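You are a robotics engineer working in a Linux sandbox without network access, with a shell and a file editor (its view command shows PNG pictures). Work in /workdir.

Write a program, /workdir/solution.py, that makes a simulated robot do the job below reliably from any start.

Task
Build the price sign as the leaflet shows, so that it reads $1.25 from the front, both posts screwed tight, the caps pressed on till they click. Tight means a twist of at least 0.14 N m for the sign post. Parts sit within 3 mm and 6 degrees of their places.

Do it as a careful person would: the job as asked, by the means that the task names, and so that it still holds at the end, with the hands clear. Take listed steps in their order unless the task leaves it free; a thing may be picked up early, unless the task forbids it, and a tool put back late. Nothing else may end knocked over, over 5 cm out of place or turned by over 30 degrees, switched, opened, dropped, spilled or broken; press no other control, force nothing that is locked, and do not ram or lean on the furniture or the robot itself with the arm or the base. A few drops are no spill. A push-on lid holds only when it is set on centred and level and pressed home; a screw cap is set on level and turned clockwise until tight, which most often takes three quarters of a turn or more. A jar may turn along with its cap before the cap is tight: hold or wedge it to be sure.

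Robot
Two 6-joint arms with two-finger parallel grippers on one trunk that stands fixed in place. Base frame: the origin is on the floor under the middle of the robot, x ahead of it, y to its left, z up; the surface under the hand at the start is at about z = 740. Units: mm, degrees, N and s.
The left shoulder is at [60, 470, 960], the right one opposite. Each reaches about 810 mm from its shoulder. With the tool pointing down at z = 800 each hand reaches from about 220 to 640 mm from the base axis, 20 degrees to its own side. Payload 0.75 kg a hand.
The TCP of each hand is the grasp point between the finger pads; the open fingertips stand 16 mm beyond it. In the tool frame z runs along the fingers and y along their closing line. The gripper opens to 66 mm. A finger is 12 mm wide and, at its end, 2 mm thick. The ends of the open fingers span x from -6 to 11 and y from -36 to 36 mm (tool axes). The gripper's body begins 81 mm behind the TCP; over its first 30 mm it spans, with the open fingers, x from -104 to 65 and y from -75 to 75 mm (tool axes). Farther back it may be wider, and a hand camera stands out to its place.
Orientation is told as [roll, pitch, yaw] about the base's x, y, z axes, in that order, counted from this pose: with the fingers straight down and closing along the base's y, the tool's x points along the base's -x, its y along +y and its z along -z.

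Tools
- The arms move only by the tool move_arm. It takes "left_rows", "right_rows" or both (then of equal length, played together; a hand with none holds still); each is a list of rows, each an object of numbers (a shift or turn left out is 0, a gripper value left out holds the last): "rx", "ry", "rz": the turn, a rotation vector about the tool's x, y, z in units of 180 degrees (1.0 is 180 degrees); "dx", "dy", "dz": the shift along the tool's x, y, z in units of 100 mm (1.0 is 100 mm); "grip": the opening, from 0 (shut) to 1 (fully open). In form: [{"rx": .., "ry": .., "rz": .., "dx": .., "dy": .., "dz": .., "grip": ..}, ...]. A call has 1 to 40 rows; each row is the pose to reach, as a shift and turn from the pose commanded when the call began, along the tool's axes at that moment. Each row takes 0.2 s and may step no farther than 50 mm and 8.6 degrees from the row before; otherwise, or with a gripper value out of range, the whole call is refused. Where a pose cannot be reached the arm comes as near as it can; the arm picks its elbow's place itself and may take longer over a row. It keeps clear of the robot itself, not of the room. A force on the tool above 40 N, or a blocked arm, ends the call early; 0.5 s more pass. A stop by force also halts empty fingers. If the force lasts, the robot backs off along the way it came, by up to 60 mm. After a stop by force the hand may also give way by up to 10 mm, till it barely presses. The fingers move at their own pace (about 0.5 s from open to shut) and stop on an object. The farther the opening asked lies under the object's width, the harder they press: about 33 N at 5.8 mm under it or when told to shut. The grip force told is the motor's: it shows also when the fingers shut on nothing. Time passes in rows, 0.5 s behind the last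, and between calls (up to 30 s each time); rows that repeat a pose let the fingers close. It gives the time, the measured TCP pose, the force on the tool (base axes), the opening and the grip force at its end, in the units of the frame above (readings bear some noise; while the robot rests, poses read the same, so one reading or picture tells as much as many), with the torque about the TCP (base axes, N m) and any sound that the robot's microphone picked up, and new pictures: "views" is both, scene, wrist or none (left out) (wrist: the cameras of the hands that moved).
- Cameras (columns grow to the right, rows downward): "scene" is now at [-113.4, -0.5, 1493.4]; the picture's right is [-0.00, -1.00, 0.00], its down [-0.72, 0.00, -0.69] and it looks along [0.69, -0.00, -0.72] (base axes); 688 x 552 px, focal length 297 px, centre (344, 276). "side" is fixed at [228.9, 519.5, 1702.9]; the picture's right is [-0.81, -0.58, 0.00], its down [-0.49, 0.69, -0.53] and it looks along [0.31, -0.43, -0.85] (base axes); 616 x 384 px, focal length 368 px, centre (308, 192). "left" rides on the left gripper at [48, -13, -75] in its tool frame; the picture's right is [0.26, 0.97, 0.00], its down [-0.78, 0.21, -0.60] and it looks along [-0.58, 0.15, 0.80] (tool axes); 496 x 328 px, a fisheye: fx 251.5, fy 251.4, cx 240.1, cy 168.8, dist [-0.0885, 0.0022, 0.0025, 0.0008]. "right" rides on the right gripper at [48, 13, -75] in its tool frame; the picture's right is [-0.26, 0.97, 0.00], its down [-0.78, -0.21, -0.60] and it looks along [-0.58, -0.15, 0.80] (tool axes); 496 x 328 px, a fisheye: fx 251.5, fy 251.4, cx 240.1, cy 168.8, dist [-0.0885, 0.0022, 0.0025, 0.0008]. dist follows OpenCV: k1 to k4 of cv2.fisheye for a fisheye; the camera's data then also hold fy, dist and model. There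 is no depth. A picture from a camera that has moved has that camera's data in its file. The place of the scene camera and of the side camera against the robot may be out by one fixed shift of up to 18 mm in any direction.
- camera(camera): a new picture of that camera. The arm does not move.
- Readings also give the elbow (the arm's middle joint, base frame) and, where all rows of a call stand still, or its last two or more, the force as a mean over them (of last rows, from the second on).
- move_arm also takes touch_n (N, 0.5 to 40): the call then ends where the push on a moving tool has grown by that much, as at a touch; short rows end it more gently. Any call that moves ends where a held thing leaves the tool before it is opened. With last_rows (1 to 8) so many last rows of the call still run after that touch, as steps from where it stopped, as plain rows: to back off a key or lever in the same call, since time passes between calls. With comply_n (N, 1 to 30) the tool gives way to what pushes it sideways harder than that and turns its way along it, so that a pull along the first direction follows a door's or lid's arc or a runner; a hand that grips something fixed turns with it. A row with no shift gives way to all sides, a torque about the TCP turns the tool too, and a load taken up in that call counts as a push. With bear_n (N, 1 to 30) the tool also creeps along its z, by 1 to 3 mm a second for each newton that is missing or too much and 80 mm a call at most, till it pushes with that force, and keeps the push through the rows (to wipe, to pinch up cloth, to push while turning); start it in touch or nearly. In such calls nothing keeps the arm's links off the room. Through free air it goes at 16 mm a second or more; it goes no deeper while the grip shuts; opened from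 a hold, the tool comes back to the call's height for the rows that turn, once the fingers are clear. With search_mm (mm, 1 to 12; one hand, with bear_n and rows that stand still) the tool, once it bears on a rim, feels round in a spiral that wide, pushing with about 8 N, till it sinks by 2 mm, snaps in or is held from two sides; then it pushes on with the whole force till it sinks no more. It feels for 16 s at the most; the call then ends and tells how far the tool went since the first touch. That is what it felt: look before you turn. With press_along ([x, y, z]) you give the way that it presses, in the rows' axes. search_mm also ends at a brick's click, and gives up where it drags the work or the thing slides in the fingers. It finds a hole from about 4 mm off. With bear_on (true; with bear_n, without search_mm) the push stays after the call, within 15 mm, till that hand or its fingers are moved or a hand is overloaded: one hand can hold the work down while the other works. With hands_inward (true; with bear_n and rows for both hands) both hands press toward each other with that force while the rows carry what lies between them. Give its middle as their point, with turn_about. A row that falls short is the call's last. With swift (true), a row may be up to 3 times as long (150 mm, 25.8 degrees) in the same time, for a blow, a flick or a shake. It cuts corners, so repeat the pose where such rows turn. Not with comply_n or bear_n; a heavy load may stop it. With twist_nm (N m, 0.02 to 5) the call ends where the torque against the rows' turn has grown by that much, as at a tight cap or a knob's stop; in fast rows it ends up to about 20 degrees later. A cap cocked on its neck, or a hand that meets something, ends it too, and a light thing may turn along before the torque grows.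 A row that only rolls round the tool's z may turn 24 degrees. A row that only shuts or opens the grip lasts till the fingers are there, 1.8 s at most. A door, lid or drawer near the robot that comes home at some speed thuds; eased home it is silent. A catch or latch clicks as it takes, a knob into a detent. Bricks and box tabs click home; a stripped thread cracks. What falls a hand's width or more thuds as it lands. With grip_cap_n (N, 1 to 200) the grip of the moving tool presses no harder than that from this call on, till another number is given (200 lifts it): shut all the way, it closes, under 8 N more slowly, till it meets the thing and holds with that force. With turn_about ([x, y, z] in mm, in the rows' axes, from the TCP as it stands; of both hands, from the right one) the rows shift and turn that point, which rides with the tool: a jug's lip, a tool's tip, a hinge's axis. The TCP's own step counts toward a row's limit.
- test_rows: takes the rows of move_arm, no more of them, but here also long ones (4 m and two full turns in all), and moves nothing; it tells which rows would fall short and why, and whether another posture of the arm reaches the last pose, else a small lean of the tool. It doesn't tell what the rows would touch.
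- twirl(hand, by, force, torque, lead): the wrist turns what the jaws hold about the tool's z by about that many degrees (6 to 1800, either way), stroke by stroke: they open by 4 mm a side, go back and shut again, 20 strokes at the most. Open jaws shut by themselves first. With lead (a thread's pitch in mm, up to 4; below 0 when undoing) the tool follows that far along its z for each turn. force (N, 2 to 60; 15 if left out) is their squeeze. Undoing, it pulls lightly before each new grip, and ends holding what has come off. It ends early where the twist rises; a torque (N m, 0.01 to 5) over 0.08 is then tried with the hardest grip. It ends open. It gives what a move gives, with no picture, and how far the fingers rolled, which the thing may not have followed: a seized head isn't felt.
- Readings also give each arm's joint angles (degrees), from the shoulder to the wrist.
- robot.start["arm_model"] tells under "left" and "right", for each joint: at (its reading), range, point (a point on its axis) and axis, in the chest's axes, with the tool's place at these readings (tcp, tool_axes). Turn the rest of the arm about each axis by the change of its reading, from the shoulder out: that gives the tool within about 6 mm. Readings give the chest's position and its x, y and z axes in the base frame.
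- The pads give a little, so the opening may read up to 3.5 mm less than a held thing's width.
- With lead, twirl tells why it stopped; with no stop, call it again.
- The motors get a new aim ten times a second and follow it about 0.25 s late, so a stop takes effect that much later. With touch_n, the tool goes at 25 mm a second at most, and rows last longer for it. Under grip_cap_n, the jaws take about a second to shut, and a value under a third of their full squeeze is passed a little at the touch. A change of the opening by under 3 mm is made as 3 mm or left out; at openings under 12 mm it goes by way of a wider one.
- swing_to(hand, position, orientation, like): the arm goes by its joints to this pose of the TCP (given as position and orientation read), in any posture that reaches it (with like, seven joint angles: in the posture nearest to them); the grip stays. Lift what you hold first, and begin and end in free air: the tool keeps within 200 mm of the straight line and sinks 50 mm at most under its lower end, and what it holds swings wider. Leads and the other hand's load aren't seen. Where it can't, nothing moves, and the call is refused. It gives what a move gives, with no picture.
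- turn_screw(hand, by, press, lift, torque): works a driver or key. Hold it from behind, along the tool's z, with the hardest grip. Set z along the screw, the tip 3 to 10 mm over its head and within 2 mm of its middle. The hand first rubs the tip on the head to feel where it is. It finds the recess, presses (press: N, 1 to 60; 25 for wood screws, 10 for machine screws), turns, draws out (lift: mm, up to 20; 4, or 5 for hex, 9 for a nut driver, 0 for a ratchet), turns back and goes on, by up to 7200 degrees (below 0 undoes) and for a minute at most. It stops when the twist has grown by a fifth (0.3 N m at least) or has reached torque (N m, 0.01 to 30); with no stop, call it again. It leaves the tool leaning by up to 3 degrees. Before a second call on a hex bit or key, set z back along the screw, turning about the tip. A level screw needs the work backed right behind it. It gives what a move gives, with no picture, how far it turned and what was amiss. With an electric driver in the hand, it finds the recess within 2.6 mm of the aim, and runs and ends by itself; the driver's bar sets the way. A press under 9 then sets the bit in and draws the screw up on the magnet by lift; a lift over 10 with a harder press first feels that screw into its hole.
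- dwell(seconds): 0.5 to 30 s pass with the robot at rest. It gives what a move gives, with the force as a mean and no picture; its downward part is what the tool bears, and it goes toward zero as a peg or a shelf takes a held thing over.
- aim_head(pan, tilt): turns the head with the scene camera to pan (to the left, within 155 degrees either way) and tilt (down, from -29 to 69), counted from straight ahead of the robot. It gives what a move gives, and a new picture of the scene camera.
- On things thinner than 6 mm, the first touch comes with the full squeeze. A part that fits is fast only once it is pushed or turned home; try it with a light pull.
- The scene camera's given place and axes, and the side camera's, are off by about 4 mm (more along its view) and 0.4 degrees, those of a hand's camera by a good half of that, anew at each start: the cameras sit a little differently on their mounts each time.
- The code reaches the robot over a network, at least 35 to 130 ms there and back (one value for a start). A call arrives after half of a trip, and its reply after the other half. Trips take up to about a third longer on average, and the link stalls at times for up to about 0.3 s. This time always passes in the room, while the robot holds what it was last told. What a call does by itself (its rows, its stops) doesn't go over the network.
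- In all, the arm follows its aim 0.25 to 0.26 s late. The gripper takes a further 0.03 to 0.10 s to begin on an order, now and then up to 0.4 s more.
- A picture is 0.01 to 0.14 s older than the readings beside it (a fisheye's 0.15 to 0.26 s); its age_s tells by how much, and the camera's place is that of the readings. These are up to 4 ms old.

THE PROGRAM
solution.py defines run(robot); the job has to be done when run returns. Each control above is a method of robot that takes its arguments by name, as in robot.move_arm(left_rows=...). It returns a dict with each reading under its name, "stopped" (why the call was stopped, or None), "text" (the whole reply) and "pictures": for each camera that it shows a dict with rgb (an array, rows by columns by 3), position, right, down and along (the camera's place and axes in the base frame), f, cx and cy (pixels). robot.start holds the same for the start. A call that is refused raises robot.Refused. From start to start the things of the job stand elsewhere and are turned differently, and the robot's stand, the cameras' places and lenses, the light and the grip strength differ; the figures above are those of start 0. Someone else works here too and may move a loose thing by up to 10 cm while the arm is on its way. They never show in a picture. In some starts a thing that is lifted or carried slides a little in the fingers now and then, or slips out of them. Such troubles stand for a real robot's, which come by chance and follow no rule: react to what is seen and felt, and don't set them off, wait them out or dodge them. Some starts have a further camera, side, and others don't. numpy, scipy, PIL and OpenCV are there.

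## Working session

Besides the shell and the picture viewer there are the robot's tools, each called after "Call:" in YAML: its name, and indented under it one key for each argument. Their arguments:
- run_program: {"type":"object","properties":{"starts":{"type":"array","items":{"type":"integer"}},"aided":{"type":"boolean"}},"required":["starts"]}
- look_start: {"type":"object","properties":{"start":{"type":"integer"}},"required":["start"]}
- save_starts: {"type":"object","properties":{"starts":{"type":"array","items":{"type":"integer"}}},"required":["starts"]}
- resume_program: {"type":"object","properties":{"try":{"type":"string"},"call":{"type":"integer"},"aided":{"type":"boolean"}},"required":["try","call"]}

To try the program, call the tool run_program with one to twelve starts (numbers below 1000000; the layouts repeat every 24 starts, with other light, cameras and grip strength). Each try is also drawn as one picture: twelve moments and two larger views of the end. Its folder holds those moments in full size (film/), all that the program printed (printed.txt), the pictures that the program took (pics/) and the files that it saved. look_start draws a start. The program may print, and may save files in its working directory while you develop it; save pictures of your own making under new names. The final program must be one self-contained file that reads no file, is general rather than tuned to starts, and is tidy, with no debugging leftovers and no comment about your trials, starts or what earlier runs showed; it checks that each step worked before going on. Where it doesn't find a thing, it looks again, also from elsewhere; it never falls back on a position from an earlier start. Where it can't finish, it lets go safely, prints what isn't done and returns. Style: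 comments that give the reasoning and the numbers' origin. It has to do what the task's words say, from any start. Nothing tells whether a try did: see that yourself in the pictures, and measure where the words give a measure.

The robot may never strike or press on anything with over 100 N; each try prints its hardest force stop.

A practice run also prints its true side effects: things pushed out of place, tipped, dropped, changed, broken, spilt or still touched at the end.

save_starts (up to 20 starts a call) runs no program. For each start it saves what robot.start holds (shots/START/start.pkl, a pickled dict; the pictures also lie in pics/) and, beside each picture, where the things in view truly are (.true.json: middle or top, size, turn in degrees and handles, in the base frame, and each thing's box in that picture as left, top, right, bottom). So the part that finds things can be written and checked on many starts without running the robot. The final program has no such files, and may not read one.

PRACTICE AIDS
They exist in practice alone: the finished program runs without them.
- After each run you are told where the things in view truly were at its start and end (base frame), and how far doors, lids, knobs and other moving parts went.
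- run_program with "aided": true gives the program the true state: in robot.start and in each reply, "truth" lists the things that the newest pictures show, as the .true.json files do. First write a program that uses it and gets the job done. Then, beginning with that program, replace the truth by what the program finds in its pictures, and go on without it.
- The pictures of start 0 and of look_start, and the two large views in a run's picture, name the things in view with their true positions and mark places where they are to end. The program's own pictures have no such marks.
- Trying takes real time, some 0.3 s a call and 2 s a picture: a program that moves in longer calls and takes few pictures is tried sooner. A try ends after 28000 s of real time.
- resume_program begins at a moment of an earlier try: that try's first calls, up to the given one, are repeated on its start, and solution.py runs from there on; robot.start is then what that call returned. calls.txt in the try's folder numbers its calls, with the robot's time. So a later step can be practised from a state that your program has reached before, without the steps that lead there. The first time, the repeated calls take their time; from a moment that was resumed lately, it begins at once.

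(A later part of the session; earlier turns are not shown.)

View /workdir/v/a.png

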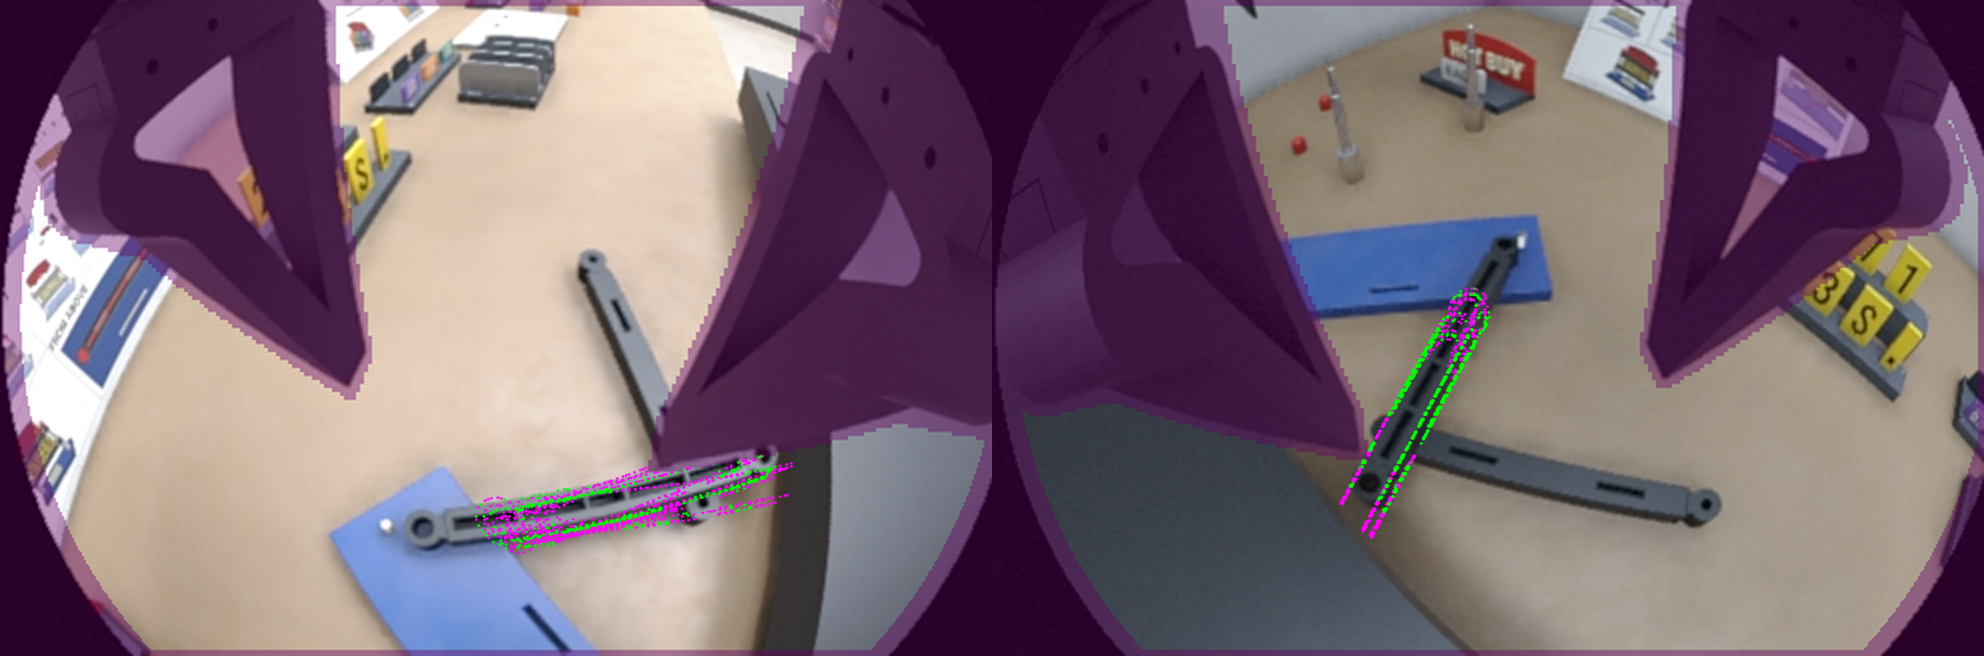

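```bash
cd /workdir && ls src bak && wc -l src/*.py
```

```text
bak:
ex_poke.py
ex_postdrop.py
ex_raildrop.py
final025.py
final032.py
src018
src020
src021
src022
src023
src024
src025
src027
src031
src033
src035b
src_fallen

src:
a_geom.py
b_shapes.py
c_view.py
d_hand.py
e_parts.py
explib.py
f_belief.py
g_arm.py
h_room.py
i_finding.py
j_handling.py
k_site.py
l_fitting.py
m_build.py
n_job.py
rec.py
   172 src/a_geom.py
   195 src/b_shapes.py
   193 src/c_view.py
    59 src/d_hand.py
   103 src/e_parts.py
    77 src/explib.py
   150 src/f_belief.py
   236 src/g_arm.py
   237 src/h_room.py
   418 src/i_finding.py
   369 src/j_handling.py
   225 src/k_site.py
   209 src/l_fitting.py
   278 src/m_build.py
    99 src/n_job.py
   144 src/rec.py
  3164 total
```

```bash
cd /workdir && grep -n "slots_up\|turn_up\|may_tumble\|MISTAKEN\|TIPPED\|TIPPING_GRIPS\|tumbled\|TUMBLED" src/*.py
```

```text
src/e_parts.py:98:TUMBLED = (" without slots", " on its side")
src/e_parts.py:99:SHAPES.update({kind + TUMBLED[0]: rail_shape(kind) for kind in RAIL_HEIGHT})
src/e_parts.py:100:SHAPES.update({kind + TUMBLED[1]: Turned(rail_shape(kind), pose((0, height / 2, 12), rot_x(90)))
src/f_belief.py:35:        self.tumbled = ""
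src/f_belief.py:43:        return SHAPES["fallen post" if self.kind == "post" and not upright(self.pose) else self.kind + self.tumbled]
src/i_finding.py:134:MISTAKEN = {"base": (DARK,), "rack": (DARK,), "stand": (DARK,), "tile rail": (DARK, CHROME),
src/i_finding.py:230:        small = [(other.shape, other.pose) for other in known if stuff in MISTAKEN[other.kind]]
src/i_finding.py:246:        for (score, place), rise in itertools.product(found, (10, 20) if self.may_tumble(body) else ()):
src/i_finding.py:252:    def may_tumble(self, body):
src/i_finding.py:258:        if not self.may_tumble(body):
src/i_finding.py:274:        ways = TUMBLED if self.may_tumble(body) else ("",)
src/i_finding.py:275:        for (score, place), tumbled in itertools.product(self.sightings(body, view, camera), ways):
src/i_finding.py:276:            body.tumbled = tumbled
src/i_finding.py:284:                if built_on or tumbled:
src/i_finding.py:287:                finds += [] if place is None else [(share + score, place, tumbled)]
src/i_finding.py:292:        _, place, body.tumbled = max(finds, key=lambda find: find[0])
src/i_finding.py:314:        if body.tumbled and not any(other.missing for other in self.all(*RAIL_HEIGHT) if other is not body):
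src/j_handling.py:20:# and leaves the gripper's bar 11 mm over the table. TIPPED counts from the place on which it then falls.
src/j_handling.py:21:TIPPING_GRIPS = [Grip((x, 0, 16), yaw, 0, 12, 21, 20, 9 + abs(x) / 30) for x in (0, -20, 20) for yaw in (0, 180)]
src/j_handling.py:22:TIPPED = pose((0, 11, 0), rot_x(54)) @ pose((0, 11, 0))
src/j_handling.py:31:            for lean in ((0, -7, 7, -13, 13) if abs(x) == 80 and depth == 9 else (0,))] + TIPPING_GRIPS
src/j_handling.py:339:    def slots_up(self, rail):
src/j_handling.py:350:    def turn_up(self, rail, keep_clear):
src/j_handling.py:353:            if not rail.tumbled or rail.parent is None and self.slots_up(rail):
src/j_handling.py:354:                rail.tumbled = ""
src/j_handling.py:357:            errand = Errand([place @ TIPPED for spot in spots for place in spun(rail.kind, spot)], 30,
src/j_handling.py:358:                            suits=lambda grip: grip in TIPPING_GRIPS, play=6)
src/j_handling.py:362:            self.lay(rail, resting(rail.pose @ inverse(TIPPED)), 8.0, 4.0)
src/m_build.py:139:        self.turn_up(rail, footprint(self.base))
src/m_build.py:159:        self.turn_up(rail, footprint(self.base))
```

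```bash
cd /workdir && sed -n 120,418p src/i_finding.py
```

```text
    "rack": (YELLOW, scattered([np.add(at, (0.84 * x, -3, z)) for kind, at in CONTENTS["rack"]
                                for x in (SHAPES[kind].low[0], SHAPES[kind].high[0]) for z in range(18, 72, 9)]),
             turns(range(-130, -49, 4))),
    "stand": (RED, scattered([(x, 20, z) for x in range(-88, 89, 11)
                              for z in (21 if abs(x) > 70 else 74 - 14 * (x / 95) ** 2, 81 - 14 * (x / 95) ** 2)]),
              turns(range(-130, -49, 8))),
    "base": (BLUE, scattered(SHAPES["base"].skin * 0.96), turns(range(0, 180, 4))),
    "tile rail": (DARK, scattered(SHAPES["tile rail"].skin * (1, 0.8, 0.9)), turns(range(0, 180, 3))),
    "grooved rail": (DARK, scattered(SHAPES["grooved rail"].skin * (1, 0.8, 0.9)), turns(range(0, 180, 3))),
    "cap": (RED, scattered(SHAPES["cap"].skin * 0.8), turns([0])),
    "post": (CHROME, scattered([(0, y, z) for z in range(2, 146, 5) for y in ((-6, 0, 6) if z < POST_FOOT else (0,))]),
             [turn @ FALLEN for turn in turns(range(0, 360, 3))]),
}
# The stuffs for which each kind could be taken.
MISTAKEN = {"base": (DARK,), "rack": (DARK,), "stand": (DARK,), "tile rail": (DARK, CHROME),
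            "grooved rail": (DARK, CHROME), "tile": (YELLOW, DARK, CHROME), "point tile": (YELLOW, DARK, CHROME),
            "cap": (RED,), "header card": (RED, DARK), "foot card": (DARK,), "post": ()}
# Slots that tell the base's front from its back, the tile rail from the grooved one, and a rail's top from its other
# faces: points in the slots, and the steps from there to plain points. The groove below runs past all of the last.
MARKS = {"base": ([(x, FOOT_SLOT_Y, BASE_TOP - 1) for x in range(-14, 15, 4)], [(0, -2 * FOOT_SLOT_Y, 0)]),
         "tile rail": ([(x, 0, 19) for x in (-86, -80, -74, -4, 4, 74, 80, 86)], [(0, -7.5, 1), (0, 7.5, 1)]),
         "grooved rail": ([(x, 0, 21) for x in (-57, -52, -46, -41, 41, 46, 52, 57)], [(-33, 0, 1), (33, 0, 1)])}


def in_sight(view, camera, points, hiders):
    """The pixels of points in the room, and which of them the picture shows."""
    P = carry(inverse(camera.pose), points)
    pixels = view.project(P)
    seen = (P[:, 2] > 5) & view.sees(pixels)
    for shape, place in hiders:
        back = inverse(place)
        seen[seen] = ~shape.hides(carry(back, camera.pose[:3, 3]), carry(back, points[seen]), 0.5)
    return pixels, seen


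def slot_contrast(view, camera, kind, place, hiders):
    """How much darker, as a logarithm, the marks of a kind are than plain; None if they are hidden."""
    points, steps = MARKS[kind]
    levels, seen = [], True
    for step in [(0, 0, 0)] + steps:
        pixels, shown = in_sight(view, camera, carry(place, np.add(points, step)), hiders)
        levels.append(np.log(view.sample(view.rgb, pixels[None])[0].mean(1) + 8))
        seen = seen & shown
    return float(np.mean((np.mean(levels[1:], 0) - levels[0])[seen])) if np.sum(seen) >= 4 else None


def rail_ends(view, camera, place, hiders):
    """A rail's long edges fit anywhere along it. So for each end: how dark it looks, from 0 to 1, some 20 mm
    inside and some 25 mm outside; nan where that is hidden."""
    view.likeness, shades = view.likeness or likeness(view, camera), []
    for side, x in itertools.product((-1, 1), (104, 150)):
        points = [(side * x + step, y, 10) for step in (-6, 0, 6) for y in (-4, 4)]
        pixels, seen = in_sight(view, camera, carry(place, points), hiders)
        shades.append(view.sample(view.likeness[DARK], pixels[None])[0][seen].mean() if seen.sum() >= 4 else np.nan)
    return np.reshape(shades, (2, 2)).T


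# The middle lines of the price's characters, in mm on a tile's face.
STROKES = {"$": [(7, 11), (4, 16), (-3, 16), (-7, 11), (-5, 5), (5, -5), (7, -11), (3, -16), (-4, -16), (-7, -11)],
           "1": [(-4, 12), (3, 17), (3, -18)],
           "2": [(-7, 10), (-4, 17), (3, 17), (7, 11), (5, 3), (-6, -13), (-7, -17), (8, -17)],
           "5": [(7, 17), (-6, 17), (-6, 1), (0, 5), (6, 1), (7, -10), (3, -17), (-3, -17), (-7, -10)]}


def read_tile(view, camera, tile, hiders):
    """How well a tile's face matches each character; nothing if the face is hidden."""
    x, z = np.meshgrid(np.arange(-16, 17.0), np.arange(69, 13, -1.0))
    points = carry(tile.pose, np.c_[x.ravel(), np.full(x.size, -TILE_THICK / 2), z.ravel()])
    pixels, seen = in_sight(view, camera, points, hiders)
    if seen.mean() < 0.95:
        return {}
    level = np.log(view.sample(view.rgb, pixels.reshape(*x.shape, 2))[..., 0] + 8)
    ink, scores = (np.percentile(level, 85, axis=1, keepdims=True) - level).astype(np.float32), {}
    for sign, stroke in STROKES.items():
        glyph = cv2.polylines(np.zeros((48, 26), np.float32), [np.array(stroke) * (1, -1) + (13, 24)], False, 1, 3)
        scores[sign] = cv2.matchTemplate(ink, cv2.GaussianBlur(glyph, (0, 0), 1.3), cv2.TM_CCOEFF_NORMED).max()
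    return scores


STATION_HEIGHT = 995.0  # the fingers then pass 90 mm above the tallest loose thing
SWEEP = [np.array([x, y, TABLE]) for x in (540.0, 360.0) for y in (300.0, 100.0, -100.0, -300.0, 500.0)]


class Finding(Room):
    def __init__(self, robot):
        super().__init__(robot)
        self.head, self.views, self.surveyed = None, [], False

    def expect(self, kind):
        """A thing of the kit that is yet to be found."""
        body = self.add(kind, pose(), np.zeros(6))
        body.lost = True
        for part, at in CONTENTS.get(kind, ()):
            self.add(part, pose(at), sigmas((2, 1, 0.6) if kind == "stand" else (0.5, 0.4, 0.3), (1.5, 0.4, 0.5)), body)
        return body

    def overview(self):
        view = View(self.robot.camera(camera="scene")["pictures"]["scene"])
        if self.head is None:
            self.head = self.belief.add(Body("camera", view.given), sigmas(9.0, 0.4))
        return view, self.head

    def lay(self, body, place, shift, angle):
        """The body lies on the table at place, give or take so many mm and degrees."""
        self.belief.put(body, None, place, np.zeros(6))
        self.belief.loosen(body, on_table(body, shift, angle))

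    def sightings(self, body, view, camera):
        stuff, points, rests = LOOKS[body.kind]
        known = [other for other in self.bodies if not other.missing]
        small = [(other.shape, other.pose) for other in known if stuff in MISTAKEN[other.kind]]
        small += [solid for arm in self.arms.values() if arm is not camera.parent for solid in arm.solids()]
        large = FIXTURES + [(NEIGHBOUR_KIT, rack.pose) for rack in known if rack.kind == "rack"]
        hidden = covered(view, camera, small, large)
        found = []
        if stuff == CHROME:
            grid = TABLE_GRID
            for other in known:
                at, shape = carry(inverse(other.pose), grid), other.shape
                grid = grid[np.any((at < shape.low - 9) | (at > shape.high + 9), 1)]
            found = post_sightings(view, camera, hidden, grid, 8)
            if not self.surveyed:  # nothing has been touched yet, so none has fallen
                return found
        view.likeness = view.likeness or likeness(view, camera)
        found += colour_sightings(view, camera, view.likeness[stuff], hidden, points, rests, TABLE_GRID, 5)
        # A rail may have fallen on something. Then it is higher, and so nearer along the line of sight.
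        for (score, place), rise in itertools.product(found, (10, 20) if self.may_tumble(body) else ()):
            sight = camera.pose[:3, 3] - place[:3, 3]
            place = self.at_rest(body, shifted(place, sight * rise / sight[2]))
            found += [(score, place)] if abs(place[2, 3] - TABLE - rise) < 6 else []
        return found

    def may_tumble(self, body):
        return self.surveyed and body.kind.endswith("rail")

    def at_rest(self, body, place):
        """The pose in which a body comes to rest there; a rail does so on top of the loose things under it."""
        place = resting(place)
        if not self.may_tumble(body):
            return place
        xs, tilts = np.linspace(-118, 118, 60), np.arange(-14, 14.5, 0.5)
        columns, heights = carry(place, [(x, 0, z) for x in xs for z in np.arange(0.5, 32)]), np.zeros(len(xs))
        for other in self.bodies:
            if other is not body and other.parent is None and not other.lost:
                back = inverse(other.pose)
                under = other.shape.hides(carry(back, place[:3, 3] + 5000 * UP), carry(back, columns), 0)
                heights = np.maximum(heights, under.reshape(len(xs), -1).sum(1))
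        # Of all tilts it takes the one that has its middle lowest.
        rises = np.max(heights + np.tan(np.radians(tilts))[:, None] * xs, 1)
        return place @ pose(UP * rises.min(), rot_y(tilts[rises.argmin()]))

    def search(self, body, view, camera):
        """Looks for a lost body all over one picture."""
        hiders, old, facing, finds = self.hiders(camera, body, True), (body.parent, body.place), body.pose[:3, 0], []
        ways = TUMBLED if self.may_tumble(body) else ("",)
        for (score, place), tumbled in itertools.product(self.sightings(body, view, camera), ways):
            body.tumbled = tumbled
            self.lay(body, place, *((15.0, 6.0) if body.kind == "stand" else (5.0, 3.0)))
            match = self.belief.match(view, camera, body, hiders, shape=self.whole(body))
            # A far cap is too small for its edges to tell; chrome, which has only edges, must show them well.
            share = match.share if match else score * (body.kind == "cap")
            if share > (0.5 if body.kind != "post" else 0.76 if upright(place) else 0.62) and share + score > 1.1:
                place = place @ nudge(match.moved) if match else place
                built_on = body.kind == "base" and self.riders(body)  # which may hide its slot
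                if built_on or tumbled:
                    place = place @ pose(R=rot_z(180 * (place[:3, 0] @ facing < 0)))
                place = place if built_on else self.made_out(body, place, view, camera, hiders)
                finds += [] if place is None else [(share + score, place, tumbled)]
        if not finds:
            self.belief.put(body, *old, sigmas(3.0, 3.0))
            body.lost = True
            return False
        _, place, body.tumbled = max(finds, key=lambda find: find[0])
        body.checked = False
        self.lay(body, self.at_rest(body, place), 10.0 + length(place[:3, 3] - camera.pose[:3, 3]) / 200, 2.5)
        match = self.belief.match(view, camera, body, hiders, shape=self.whole(body))
        if match and match.share > 0.5:
            self.belief.accept(match, camera, body)
        return True

    def made_out(self, body, place, view, camera, hiders):
        """The pose of a find, a base's turned to have its slot in front; None if the find stands in another thing,
        is the other rail, or is a rail whose ends do not show."""
        others = [(other.shape, other.pose) for other in self.bodies if not other.missing and not other.rides_on(body)]
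        if clearance([(body.shape, place)], others, 1) < -4:
            return None
        if body.kind == "base":
            contrast = slot_contrast(view, camera, "base", place, hiders) or 0.0
            return place @ pose(R=rot_z(180 * (contrast < 0))) if abs(contrast) > 0.15 else None
        if not body.kind.endswith("rail"):
            return place
        inside, outside = rail_ends(view, camera, place, hiders)
        if not (np.any(inside - outside > 0.5) or np.all(inside > 0.8)):
            return None
        if body.tumbled and not any(other.missing for other in self.all(*RAIL_HEIGHT) if other is not body):
            return place
        # The tile rail's slots are darker by 0.7 and more; the grooved rail is plain there to within 0.1.
        level = shifted(place, (RAIL_HEIGHT[body.kind] - RAIL_HEIGHT["tile rail"]) * UP)
        contrast = slot_contrast(view, camera, "tile rail", level, hiders)
        return place if contrast is not None and (contrast > 0.35) == (body.kind == "tile rail") else None

    def review(self, views):
        """Fits all that the pictures (view, camera) show, and notes which loose things are no longer where they were.
        Gives for each body in view the best share of its outline that was found."""
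        shares, plain = {}, set()
        for view, camera in views:
            for body, match in self.study(view, camera).items():
                loose_rail = body.kind.endswith("rail") and body.parent is None
                slid = loose_rail and np.any(rail_ends(view, camera, body.pose, self.hiders(camera, body))[0] < 0.3)
                shares[body] = max(0.0 if slid else match.share, shares.get(body, 0.0))
                plain |= {body} if len(match.outline.pixels) > (18 if body.kind == "cap" else 45) else set()
        for body in plain:
            body.checked |= shares[body] > (0.68 if body.shape is SHAPES["post"] else 0.55)
            vouched = any(shares[other] > 0.6 for other in plain if other.rides_on(body))
            if body.parent is None and shares[body] < (0.25 if body.checked else 0.42) and not vouched:
                body.lost = True
        # A false find may have been drawn onto a true one.
        for one, other in itertools.combinations([body for body in self.bodies if body.parent is None and not body.lost], 2):
            if length((one.pose - other.pose)[:2, 3]) < 15:
                one.lost = other.lost = True
        return shares

    def look(self, *arms):
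        self.call("dwell", seconds=0.5)  # the pictures are a quarter of a second old
        self.views = [(self.picture(arm), arm.camera) for arm in arms]
        return self.review(self.views)

    def search_all(self, views):
        for kind in LOOKS:
            # What stands in a lost thing would pass for a loose part of its kind, and the red card for a cap.
            alike = self.all(kind, "header card") if kind == "cap" else self.all(kind)
            for body in self.all(kind):
                if body.lost and not any(other.missing and other.parent is not None for other in alike):
                    any(self.search(body, *view) for view in views)

    def peer(self, point, tried, yaws=range(-120, 121, 30)):
        """Looks down on a point between a hand's fingers, from a place that is not among those tried for it."""
        options = []
        for arm, yaw, ahead in itertools.product(self.arms.values(), yaws, (140, 70, 200)):
            at = point[:2] - ahead * rot_z(yaw)[:2, 0]
            for height in (STATION_HEIGHT, STATION_HEIGHT + 60):
                q = arm.aim(pose((*at, height), tool_axes(yaw)), 1)
                new = min([length(at - old) for aim, old in tried if length(aim - point) < 60] + [160])
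                if reserve(q) > 5 and new > 60:
                    cost = (np.abs(q - arm.q).max() / 90 + abs(ahead - 140) / 100 + (height - STATION_HEIGHT) / 50
                            + 3 * bool(arm.held) - new / 60)
                    options.append((cost, at, arm, q))
        for _, at, arm, q in sorted(options, key=lambda option: option[0]):
            if self.room(arm, q, self.obstacles(arm, other_arm=False), 25) >= 25:
                tried.append((point, at))
                self.travel(arm, q, None if arm.held else FULL_OPENING)
                return self.look(arm)
        self.views = []
        return {}

    def find(self, patience):
        """Looks from ever more places until all loose things are found and have been seen from close by."""
        tried, swept, misses, overviewed = [], [], collections.Counter(), False
        for _ in range(patience):
            self.search_all(self.views)
            doubtful = [body for body in self.bodies if body.parent is None and (body.lost or not body.checked)]
            if not doubtful:
                return
            # Posts first, since the arms keep clear only of those that they know.
            body = min(doubtful, key=lambda body: (body.lost, body.kind != "post"))
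            if not body.lost:
                share = self.peer(body.pose[:3, 3], tried).get(body, 0.0)
                misses[body] += 1
                if not body.checked and misses[body] % 3 == 0:
                    body.checked, body.lost = share > 0.5, share <= 0.5
            elif not overviewed:
                for arm in self.arms.values():
                    self.withdraw(arm)
                self.views, overviewed = [self.overview()], True
            else:
                # Where it was seen last, then ever farther from there.
                last = body.pose[:3, 3] * (1, 1, 0) + TABLE * UP
                points = SWEEP + [last] * int(last[0] > 0)
                swept.append(min(points, key=lambda point: length(point - last) * (last[0] > 0)
                                 + 250 * sum(length(point - old) < 1 for old in swept)))
                self.peer(swept[-1], tried)

    def read_tiles(self, rack):
        """The tile for each character of the price."""
        tiles, tried, read = self.all("tile"), [], {}
        for x in (0, -50, 50, 0, -50, 50):
            facing = int(yaw_of(rack.pose)) + 90
            shares = self.peer(carry(rack.pose, (x, 30, 0)), tried, (facing, facing - 20, facing + 20))
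            for (view, camera), tile in itertools.product(self.views, tiles):
                scores = read_tile(view, camera, tile, self.hiders(camera, tile)) if shares.get(tile, 0) > 0.6 else {}
                sign = max(scores, key=scores.get, default=None)
                # The right character matches by about 0.9, the most similar wrong one by 0.75.
                if sign and scores[sign] > read.get(sign, (0.82, None))[0]:
                    read[sign] = scores[sign], tile
            if len({tile for _, tile in read.values()}) == len(STROKES):
                return {".": self.all("point tile")[0], **{sign: tile for sign, (_, tile) in read.items()}}
        raise Stuck("the tiles cannot be read")
```

```bash
cd /workdir && cat src/j_handling.py
```

```text
# ---------------------------------------------------------------------------
# Handling: choosing a grip that serves at both ends of a move, taking, and setting down.
# ---------------------------------------------------------------------------

COMPASS = range(0, 360, 30)


class Grip:
    """The tool's pose in a part's frame: point lies between the pads, depth mm from the TCP toward the tips."""

    def __init__(self, point, yaw, pitch, depth, width, gape, cost, lean=0.0):
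        self.point, self.yaw, self.pitch, self.width, self.cost = np.array(point, float), yaw, pitch, width, cost
        self.opening = width + gape
        self.place = pose(point, tool_axes(yaw, pitch)) @ pose((-PAD_MIDDLE, 0, -depth))
        # Leaning is for the approach alone; the shutting fingers set the part square again.
        self.approach = pose(point, tool_axes(yaw, pitch) @ rot_x(lean)) @ pose((-PAD_MIDDLE, 0, -depth))


# To tip a rail over, the fingers hold its upper half and lean it on an edge by 54 degrees: that is 5 past its balance
# and leaves the gripper's bar 11 mm over the table. TIPPED counts from the place on which it then falls.
TIPPING_GRIPS = [Grip((x, 0, 16), yaw, 0, 12, 21, 20, 9 + abs(x) / 30) for x in (0, -20, 20) for yaw in (0, 180)]
TIPPED = pose((0, 11, 0), rot_x(54)) @ pose((0, 11, 0))


def rail_grips():
    """Near its ends the hand may also lean about the rail, which reaches some 40 mm farther."""
    return [Grip((x, 0, 11 + abs(lean) / 4.5), yaw, pitch, depth, 21, 20 - abs(lean) / 3,
                 abs(x) / 30 + abs(pitch) / 25 + (pitch < 0) + depth / 3 + abs(lean) / 4, lean)
            for x in (0, -20, 20, -50, 50, -80, 80) for yaw in (0, 180)
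            for pitch in (0, 15, 30, 45, 58, -15, -30, -45) for depth in (9, 12)
            for lean in ((0, -7, 7, -13, 13) if abs(x) == 80 and depth == 9 else (0,))] + TIPPING_GRIPS


def tile_grips(width):
    """By the edges from the front: only a tool that points forward reaches the rack's back row."""
    return [Grip((0, 0, 66), 90, pitch, 10.5, width, 11, abs(pitch - 44) / 6) for pitch in range(26, 57, 6)]


def card_grips(height, xs, pitches):
    """By the faces. The stand is at the end of the arm's reach, but a leaning hand pries at the card in its slot."""
    return [Grip((x, 0, height), yaw, pitch, 8, 4, 18, abs(x) / 30 + abs(pitch) / 30 + abs(lean), lean)
            for x in xs for yaw in (0, 180) for pitch in pitches for lean in (0, -2, 2, -3.5, 3.5, -5, 5, -7, 7)]


GRIPS = {
    # Upright, the post's axis is the wrist's, so that a roll of the wrist screws it in.
    "post": [Grip((2, 0, 93) @ rot_z(-yaw) * (-1, -1, 1), yaw, 0, 0, 12.6, 26, 0) for yaw in COMPASS]
    + [Grip((0, 0, 78), yaw, pitch, 4, 12.6, 26, 1 + abs(pitch) / 30 + (pitch < 0))
       for yaw in COMPASS for pitch in (25, 45, 60, 75, -45, -60, -75)]
    # A fallen one is taken near its centre of weight, 43 mm from its foot, with the fingertips short of the table.
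    + [Grip((0, 0, z), 90 - 90 * way, way * pitch, depth, 12.6, 18, depth / 2 + (pitch > 90))
       for z, depth in ((60, 10.5), (85, 12.5)) for way in (1, -1) for pitch in (50, 58, 66, 74, 82, 95, 110, 125, 140)],
    "cap": [Grip((0, 0, 7), yaw, pitch, depth, 20, 20, pitch / 15 + depth / 3)
            for yaw in COMPASS for pitch in (0, 15, 30, 45) for depth in (12, 14)],
    "tile rail": rail_grips(),
    "grooved rail": rail_grips(),
    "tile": tile_grips(36),
    "point tile": tile_grips(20),
    "header card": card_grips(71, (0, -25, 25), range(-45, 46, 15)),
    "foot card": card_grips(43, (0,), (0,)),
}


class Errand:
    """Where a part is to go: poses that are equally good, the height of the straight way down to them,
    the hands that may bring it, and the grips that suit."""

    def __init__(self, places, rise, hands=HANDS, suits=lambda grip: True, play=8.0):
        self.places, self.rise, self.hands, self.suits, self.play = places, rise, hands, suits, play


def spun(kind, place):
    """The poses in which a part looks the same."""
    turns = COMPASS if kind in ROUND else (0, 180) if kind.endswith("rail") else (0,)
    return [place @ pose(R=rot_z(angle)) for angle in turns]


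def stands(part):
    """Whether it can stand on the table by itself, as tiles and cards cannot."""
    return not part.kind.endswith(("tile", "card"))


def stand_off(shape, grip):
    """How far back along its fingers the tool must be to have them 20 mm clear of the part."""
    points = carry(inverse(grip.place), shape.skin)
    return FINGERTIP + 20 - min(points[np.abs(points[:, 0]) < 25, 2].min(), 0)


def state_of(place):
    return np.array([*place[:2, 3], yaw_of(place)])


def footprint(body):
    """Points of a thing's outline on the table."""
    return carry(body.pose, body.shape.skin)[:, :2]


class Handling(Finding):
    def ease(self, arm, tools, obstacles, opening, part):
        """How comfortable these tool poses are (larger is better), or None if one is not possible.
        A part that cannot be set down in a better place may use up the margins, at a price."""
        least_reserve, least_room = (0, 1.0) if stands(part) else (-5, -1.5)
        postures = []
        for T in tools:
            postures.append(arm.aim(T, 1))
            if reserve(postures[-1]) < least_reserve or np.abs(postures[-1] - postures[0]).max() > 70:
                return None
        room, spare = 16.0, min(20, *map(reserve, postures))
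        for q, T in zip(postures, tools):
            solids = arm.solids(q, opening, T)
            if above_table(solids[:2]) < 1.2 or above_table(solids[2:]) < 10:
                return None
            # The fingers' place is known best, so they may come closest.
            room = min(room, clearance(solids[2:], obstacles, room + 4) - 4, clearance(solids[:2], obstacles, room))
            if room < least_room:
                return None
        return room / 5 + spare / 6 + 3 * min(room - 1, 0) + min(spare, 0) - 3 * (room < 1 or spare < 0)

    def ease_of_taking(self, arm, part, place, grip):
        tool = place @ grip.approach
        tools = [tool, tool @ pose((0, 0, -stand_off(part.shape, grip))), shifted(tool, 25 * UP)]
        return self.ease(arm, tools, self.obstacles(arm, [part], other_arm=False), grip.opening, part)

    def easiest_place(self, arm, part, grip, errand):
        obstacles, best = self.obstacles(arm, [part], other_arm=False), (None, None)
        for place in errand.places:
            tool = place @ grip.place
            tools = [tool, shifted(tool, errand.rise * UP), tool @ pose((0, 0, -stand_off(part.shape, grip) + 15))]
            ease = self.ease(arm, tools, obstacles, grip.width + errand.play, part)
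            if ease is not None:
                # Of equally easy poses the one that leaves the wrist near the middle of its range.
                ease -= abs(arm.aim(tool, 1)[5]) / 200 if part.kind in ROUND else 0
                best = max(best, (ease, place), key=lambda pair: -99 if pair[0] is None else pair[0])
        return best

    def takings(self, part, place, errand, most):
        """The best few (score, arm, grip) with which the part can be taken from a place."""
        found = []
        for grip in sorted(filter(errand.suits, GRIPS[part.kind]), key=lambda grip: grip.cost):
            if len(found) >= most and grip.cost > 6.6 - sorted(score for score, _, _ in found)[-most]:
                break  # no ease can make up for this cost
            for hand in errand.hands:
                ease = self.ease_of_taking(self.arms[hand], part, place, grip)
                if ease is not None:
                    roll = self.arms[hand].aim(place @ grip.approach, 1)[5]
                    found.append((ease - grip.cost - abs(roll) / 150, self.arms[hand], grip))
        return sorted(found, key=lambda item: -item[0])

    def choose(self, part, errand, takings, tries=4):
        """The (arm, grip, place) that is best over both ends, or None."""
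        found = []
        for score, arm, grip in takings:
            ease, place = self.easiest_place(arm, part, grip, errand)
            if ease is not None:
                found.append((score + ease, arm, grip, place))
                if len(found) >= tries:
                    break
        return max(found, key=lambda item: item[0])[1:] if found else None

    def spots(self, part, rest, keep_clear):
        """Free places on the table for a part that rests so; those first from which it is easily brought to the base."""
        toward = np.array((380, 400) if part.kind in ROUND else (300, -20))
        others = [footprint(body) for body in self.bodies if body is not part and body.parent is None]
        taken = cKDTree(np.vstack(others + [keep_clear]))
        # A post is laid across the left arm's reach, where the hand can lean far along it.
        yaws = range(-90, 90, 15) if part.kind not in ROUND else (0,) if upright(rest) else (75, 255)
        grid = itertools.product(range(240, 580, 20), range(-360, 620, 20), yaws)
        outline, berth = carry(rest, part.shape.skin[::3]), 55 if part.kind in ROUND else 28
        for x, y, yaw in sorted(grid, key=lambda spot: length(spot[:2] - toward)):
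            points = carry(standing(x, y, yaw), outline)[:, :2]
            if points[:, 0].min() > 215 and points[:, 1].min() > -400 and taken.query(points)[0].min() > berth:
                yield standing(x, y, yaw) @ rest

    def parking(self, part, takings, spots, then):
        """The (arm, grip, place) for the first of the spots that suits the errand that follows, else for any."""
        fallback = None
        for spot in itertools.islice(spots, 150):
            step = self.choose(part, Errand(spun(part.kind, spot), 30, play=20), takings, 2)
            if step and (then is None or self.choose(part, then, self.takings(part, spot, then, 2), 1)):
                return step
            fallback = fallback or step
        return fallback

    def relocate(self, part, keep_clear, then=None):
        """Stands a part on a free spot. A fallen post that cannot be stood up from where it lies is laid elsewhere."""
        takings = self.ways_to_take(part, Errand([], 0), 12)[:30]
        step = self.parking(part, takings, self.spots(part, pose(), keep_clear), then)
        if step is None and not upright(part.pose):
            step = self.parking(part, takings, self.spots(part, FALLEN, keep_clear), None)
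        if step is None:
            raise Stuck("the %s cannot be moved from where it is" % part.kind)
        arm, grip, place = step
        self.take(arm, part, grip)
        self.set_down(arm, grip, place)

    def ways_to_take(self, part, errand, most):
        if part.missing:
            raise Stuck("the %s is not found" % part.kind)
        if isinstance(part.parent, Arm):
            arm = part.parent
            return [(0.0, arm, arm.hold)] if arm.hand in errand.hands and errand.suits(arm.hold) else []
        return self.takings(part, part.pose, errand, most)

    def plan(self, part, errand):
        return self.choose(part, errand, self.ways_to_take(part, errand, 4))

    def fetch(self, part, errand, keep_clear):
        """Takes a part in a grip that suits the errand, if need be after setting it down within reach."""
        for _ in range(4):
            step = self.plan(part, errand)
            if step:
                self.take(step[0], part, step[1])
                return step
            if not stands(part):
                break
            self.relocate(part, keep_clear, errand)
        raise Stuck("no grip on the %s suits" % part.kind)

    def steer(self, arm, goal, shift, angle, tries=2):
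        """Small moves until the tool is within so many mm and degrees of a pose. Tells whether it was so at once."""
        for done in range(tries):
            miss = gap(arm.pose, goal)
            if length(miss[:3]) < shift and length(miss[3:]) < angle:
                return done == 0
            self.slide(arm, goal, 40)
        return False

    def confirm(self, part, *arms):
        if self.look(*arms).get(part, 0.0) < SEEN:
            # The next look is to search more widely.
            self.belief.loosen(part, self.slack(part))
            part.checked = False
            raise Stuck("the %s is not where it was" % part.kind)

    def approach(self, arm, goal, distances, opening=None):
        """Travels to the first of these distances from which goal(distance) can be reached, and gives it."""
        for distance in distances:
            if reserve(arm.aim(goal(distance))) > -3:
                break
        self.travel(arm, goal(distance), opening, distance)
        return distance

    def close_in(self, arm, part, grip):
        """Brings the open fingers round a part, looking twice on the way."""
        away = stand_off(part.shape, grip)

        def goal(back=0.0):
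            return part.pose @ grip.approach @ pose((0, 0, -back))

        self.approach(arm, goal, (away + 15, away, away - 10), FULL_OPENING)
        self.confirm(part, arm)
        self.slide(arm, goal(away - 12), 70, grip.opening)
        self.confirm(part, arm)
        self.steer(arm, goal(away - 12), 2.0, 2.0)
        if self.slide(arm, goal(), 50):
            raise Stuck("the fingers ran into something at the %s" % part.kind)
        self.steer(arm, goal(), 1.2, 1.2)

    def clasp(self, arm, grip, what):
        self.grip(arm, 0)
        if not grip.width - 3.5 < arm.opening < grip.width + 2:
            shut = arm.opening
            self.grip(arm, grip.opening)
            raise Stuck("the fingers shut to %.1f mm on the %s" % (shut, what))

    def take(self, arm, part, grip):
        if arm.held is not part:
            self.close_in(arm, part, grip)
            self.clasp(arm, grip, part.kind)
            self.belief.attach(part, arm)
            arm.held, arm.hold = part, grip
            self.square_up(arm, grip)
            self.lift(arm)
        self.check_hold(arm)

    def lift(self, arm):
        """Lifts the held part straight up, till it is clear of what it stood in or hung on."""
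        part, obstacles = arm.held, self.obstacles(arm, other_arm=False)
        clear = (h for h in range(25, 140, 10) if clearance([(part.shape, shifted(part.pose, h * UP))], obstacles, 4) >= 4)
        height = next(clear, 25)
        for share in (1.0, 0.75, 0.55):
            path = self.line(arm, shifted(arm.pose, share * height * UP))
            if path:
                return self.follow(arm, path, 50, free=False)

    def square_up(self, arm, grip):
        """The pads have centred the part and turned its faces to theirs."""
        part = arm.held
        seat = part.place @ grip.place
        ideal = pose((seat[0, 3], 0, seat[2, 3]), rot_y(turn_of(seat[:3, :3])[1])) @ inverse(grip.place)
        self.belief.put(part, arm, ideal, np.zeros(6))
        self.belief.loosen(part, spread_about(grip.place, sigmas((1.2, 0.4, 1.2), (0.7, 2.0, 0.7)) * flushness(part)))

    def holds(self, arm):
        """Fingers that are not shut still have the part, if only by an end or a corner."""
        return arm.held is not None and arm.opening > 0.8

    def check_hold(self, arm, *eyes, jolted=True):
        if not self.holds(arm):
            raise Stuck("the %s has slipped out" % arm.held.kind)
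        if arm.held.shape is not SHAPES["fallen post"]:  # a level post in the fingers shows too little of its outline
            self.belief.loosen(arm.held, self.slack(arm.held) / (9 if jolted else 60))
            self.confirm(arm.held, arm, *eyes)

    def tool_for(self, arm, place):
        """The tool's pose that brings the held part to a place."""
        return place @ inverse(arm.held.place)

    def let_go(self, arm, opening):
        part, arm.held = arm.held, None
        self.grip(arm, opening)
        self.belief.attach(part, None, sigmas(1.0, 1.0))

    def back_off(self, arm, by):
        """Draws the hand back along its fingers, or more steeply if that would bring it near a standing post."""
        posts = [(POST_BERTH[False], post.pose) for post in self.all("post")
                 if post.parent is None and length((post.pose - arm.pose)[:2, 3]) > 25]
        needed = clearance(arm.solids(), posts, 6) - 1
        for share, steepness in itertools.product((1.0, 0.7, 0.4), (0, 1, 9)):
            path = self.line(arm, shifted(arm.pose, by * share * unit(steepness * UP - arm.pose[:3, 2])))
            if path and all(clearance(arm.solids(q), posts, 6) >= needed for q in path):
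                return self.follow(arm, path, 80)

    def lower(self, arm, place):
        """Carries the held part over a place on the table and lowers it till it bears there."""
        self.travel(arm, self.tool_for(arm, shifted(place, 25 * UP)))
        self.check_hold(arm)
        self.slide(arm, self.tool_for(arm, shifted(place, 5 * UP)), 50)
        self.slide(arm, self.tool_for(arm, shifted(place, -1.5 * UP)), 25, free=False)

    def set_down(self, arm, grip, place):
        part = arm.held
        self.lower(arm, place)
        self.let_go(arm, grip.opening)
        self.lay(part, resting(part.pose), 3.5, 1.5)
        self.back_off(arm, stand_off(part.shape, grip))
        self.confirm(part, arm)

    def slots_up(self, rail):
        """On top, a rail's slots are darker than plain by 0.3 and more; its other faces are even to within 0.1."""
        tried = []
        for _ in range(4):
            if self.peer(rail.pose[:3, 3], tried).get(rail, 0.0) > SEEN:
                view, camera = self.views[0]
                contrast = slot_contrast(view, camera, rail.kind, rail.pose, self.hiders(camera, rail))
                if contrast is not None:
                    return contrast > 0.18
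        raise Stuck("the top of the %s does not show" % rail.kind)

    def turn_up(self, rail, keep_clear):
        """A rail that has fallen may lie on any face. It is tipped over, always the same way, till it is upright."""
        for _ in range(5):
            if not rail.tumbled or rail.parent is None and self.slots_up(rail):
                rail.tumbled = ""
                return
            spots = itertools.islice(self.spots(rail, pose(), keep_clear), 0, 1500, 7)
            errand = Errand([place @ TIPPED for spot in spots for place in spun(rail.kind, spot)], 30,
                            suits=lambda grip: grip in TIPPING_GRIPS, play=6)
            arm, grip, place = self.fetch(rail, errand, keep_clear)
            self.lower(arm, shifted(place, -2 * UP))
            self.let_go(arm, grip.width + errand.play)
            self.lay(rail, resting(rail.pose @ inverse(TIPPED)), 8.0, 4.0)
            self.back_off(arm, 60)
            rail.lost = True
            self.peer(rail.pose[:3, 3], [])
            self.find(10)
        raise Stuck("the %s does not come upright" % rail.kind)
```

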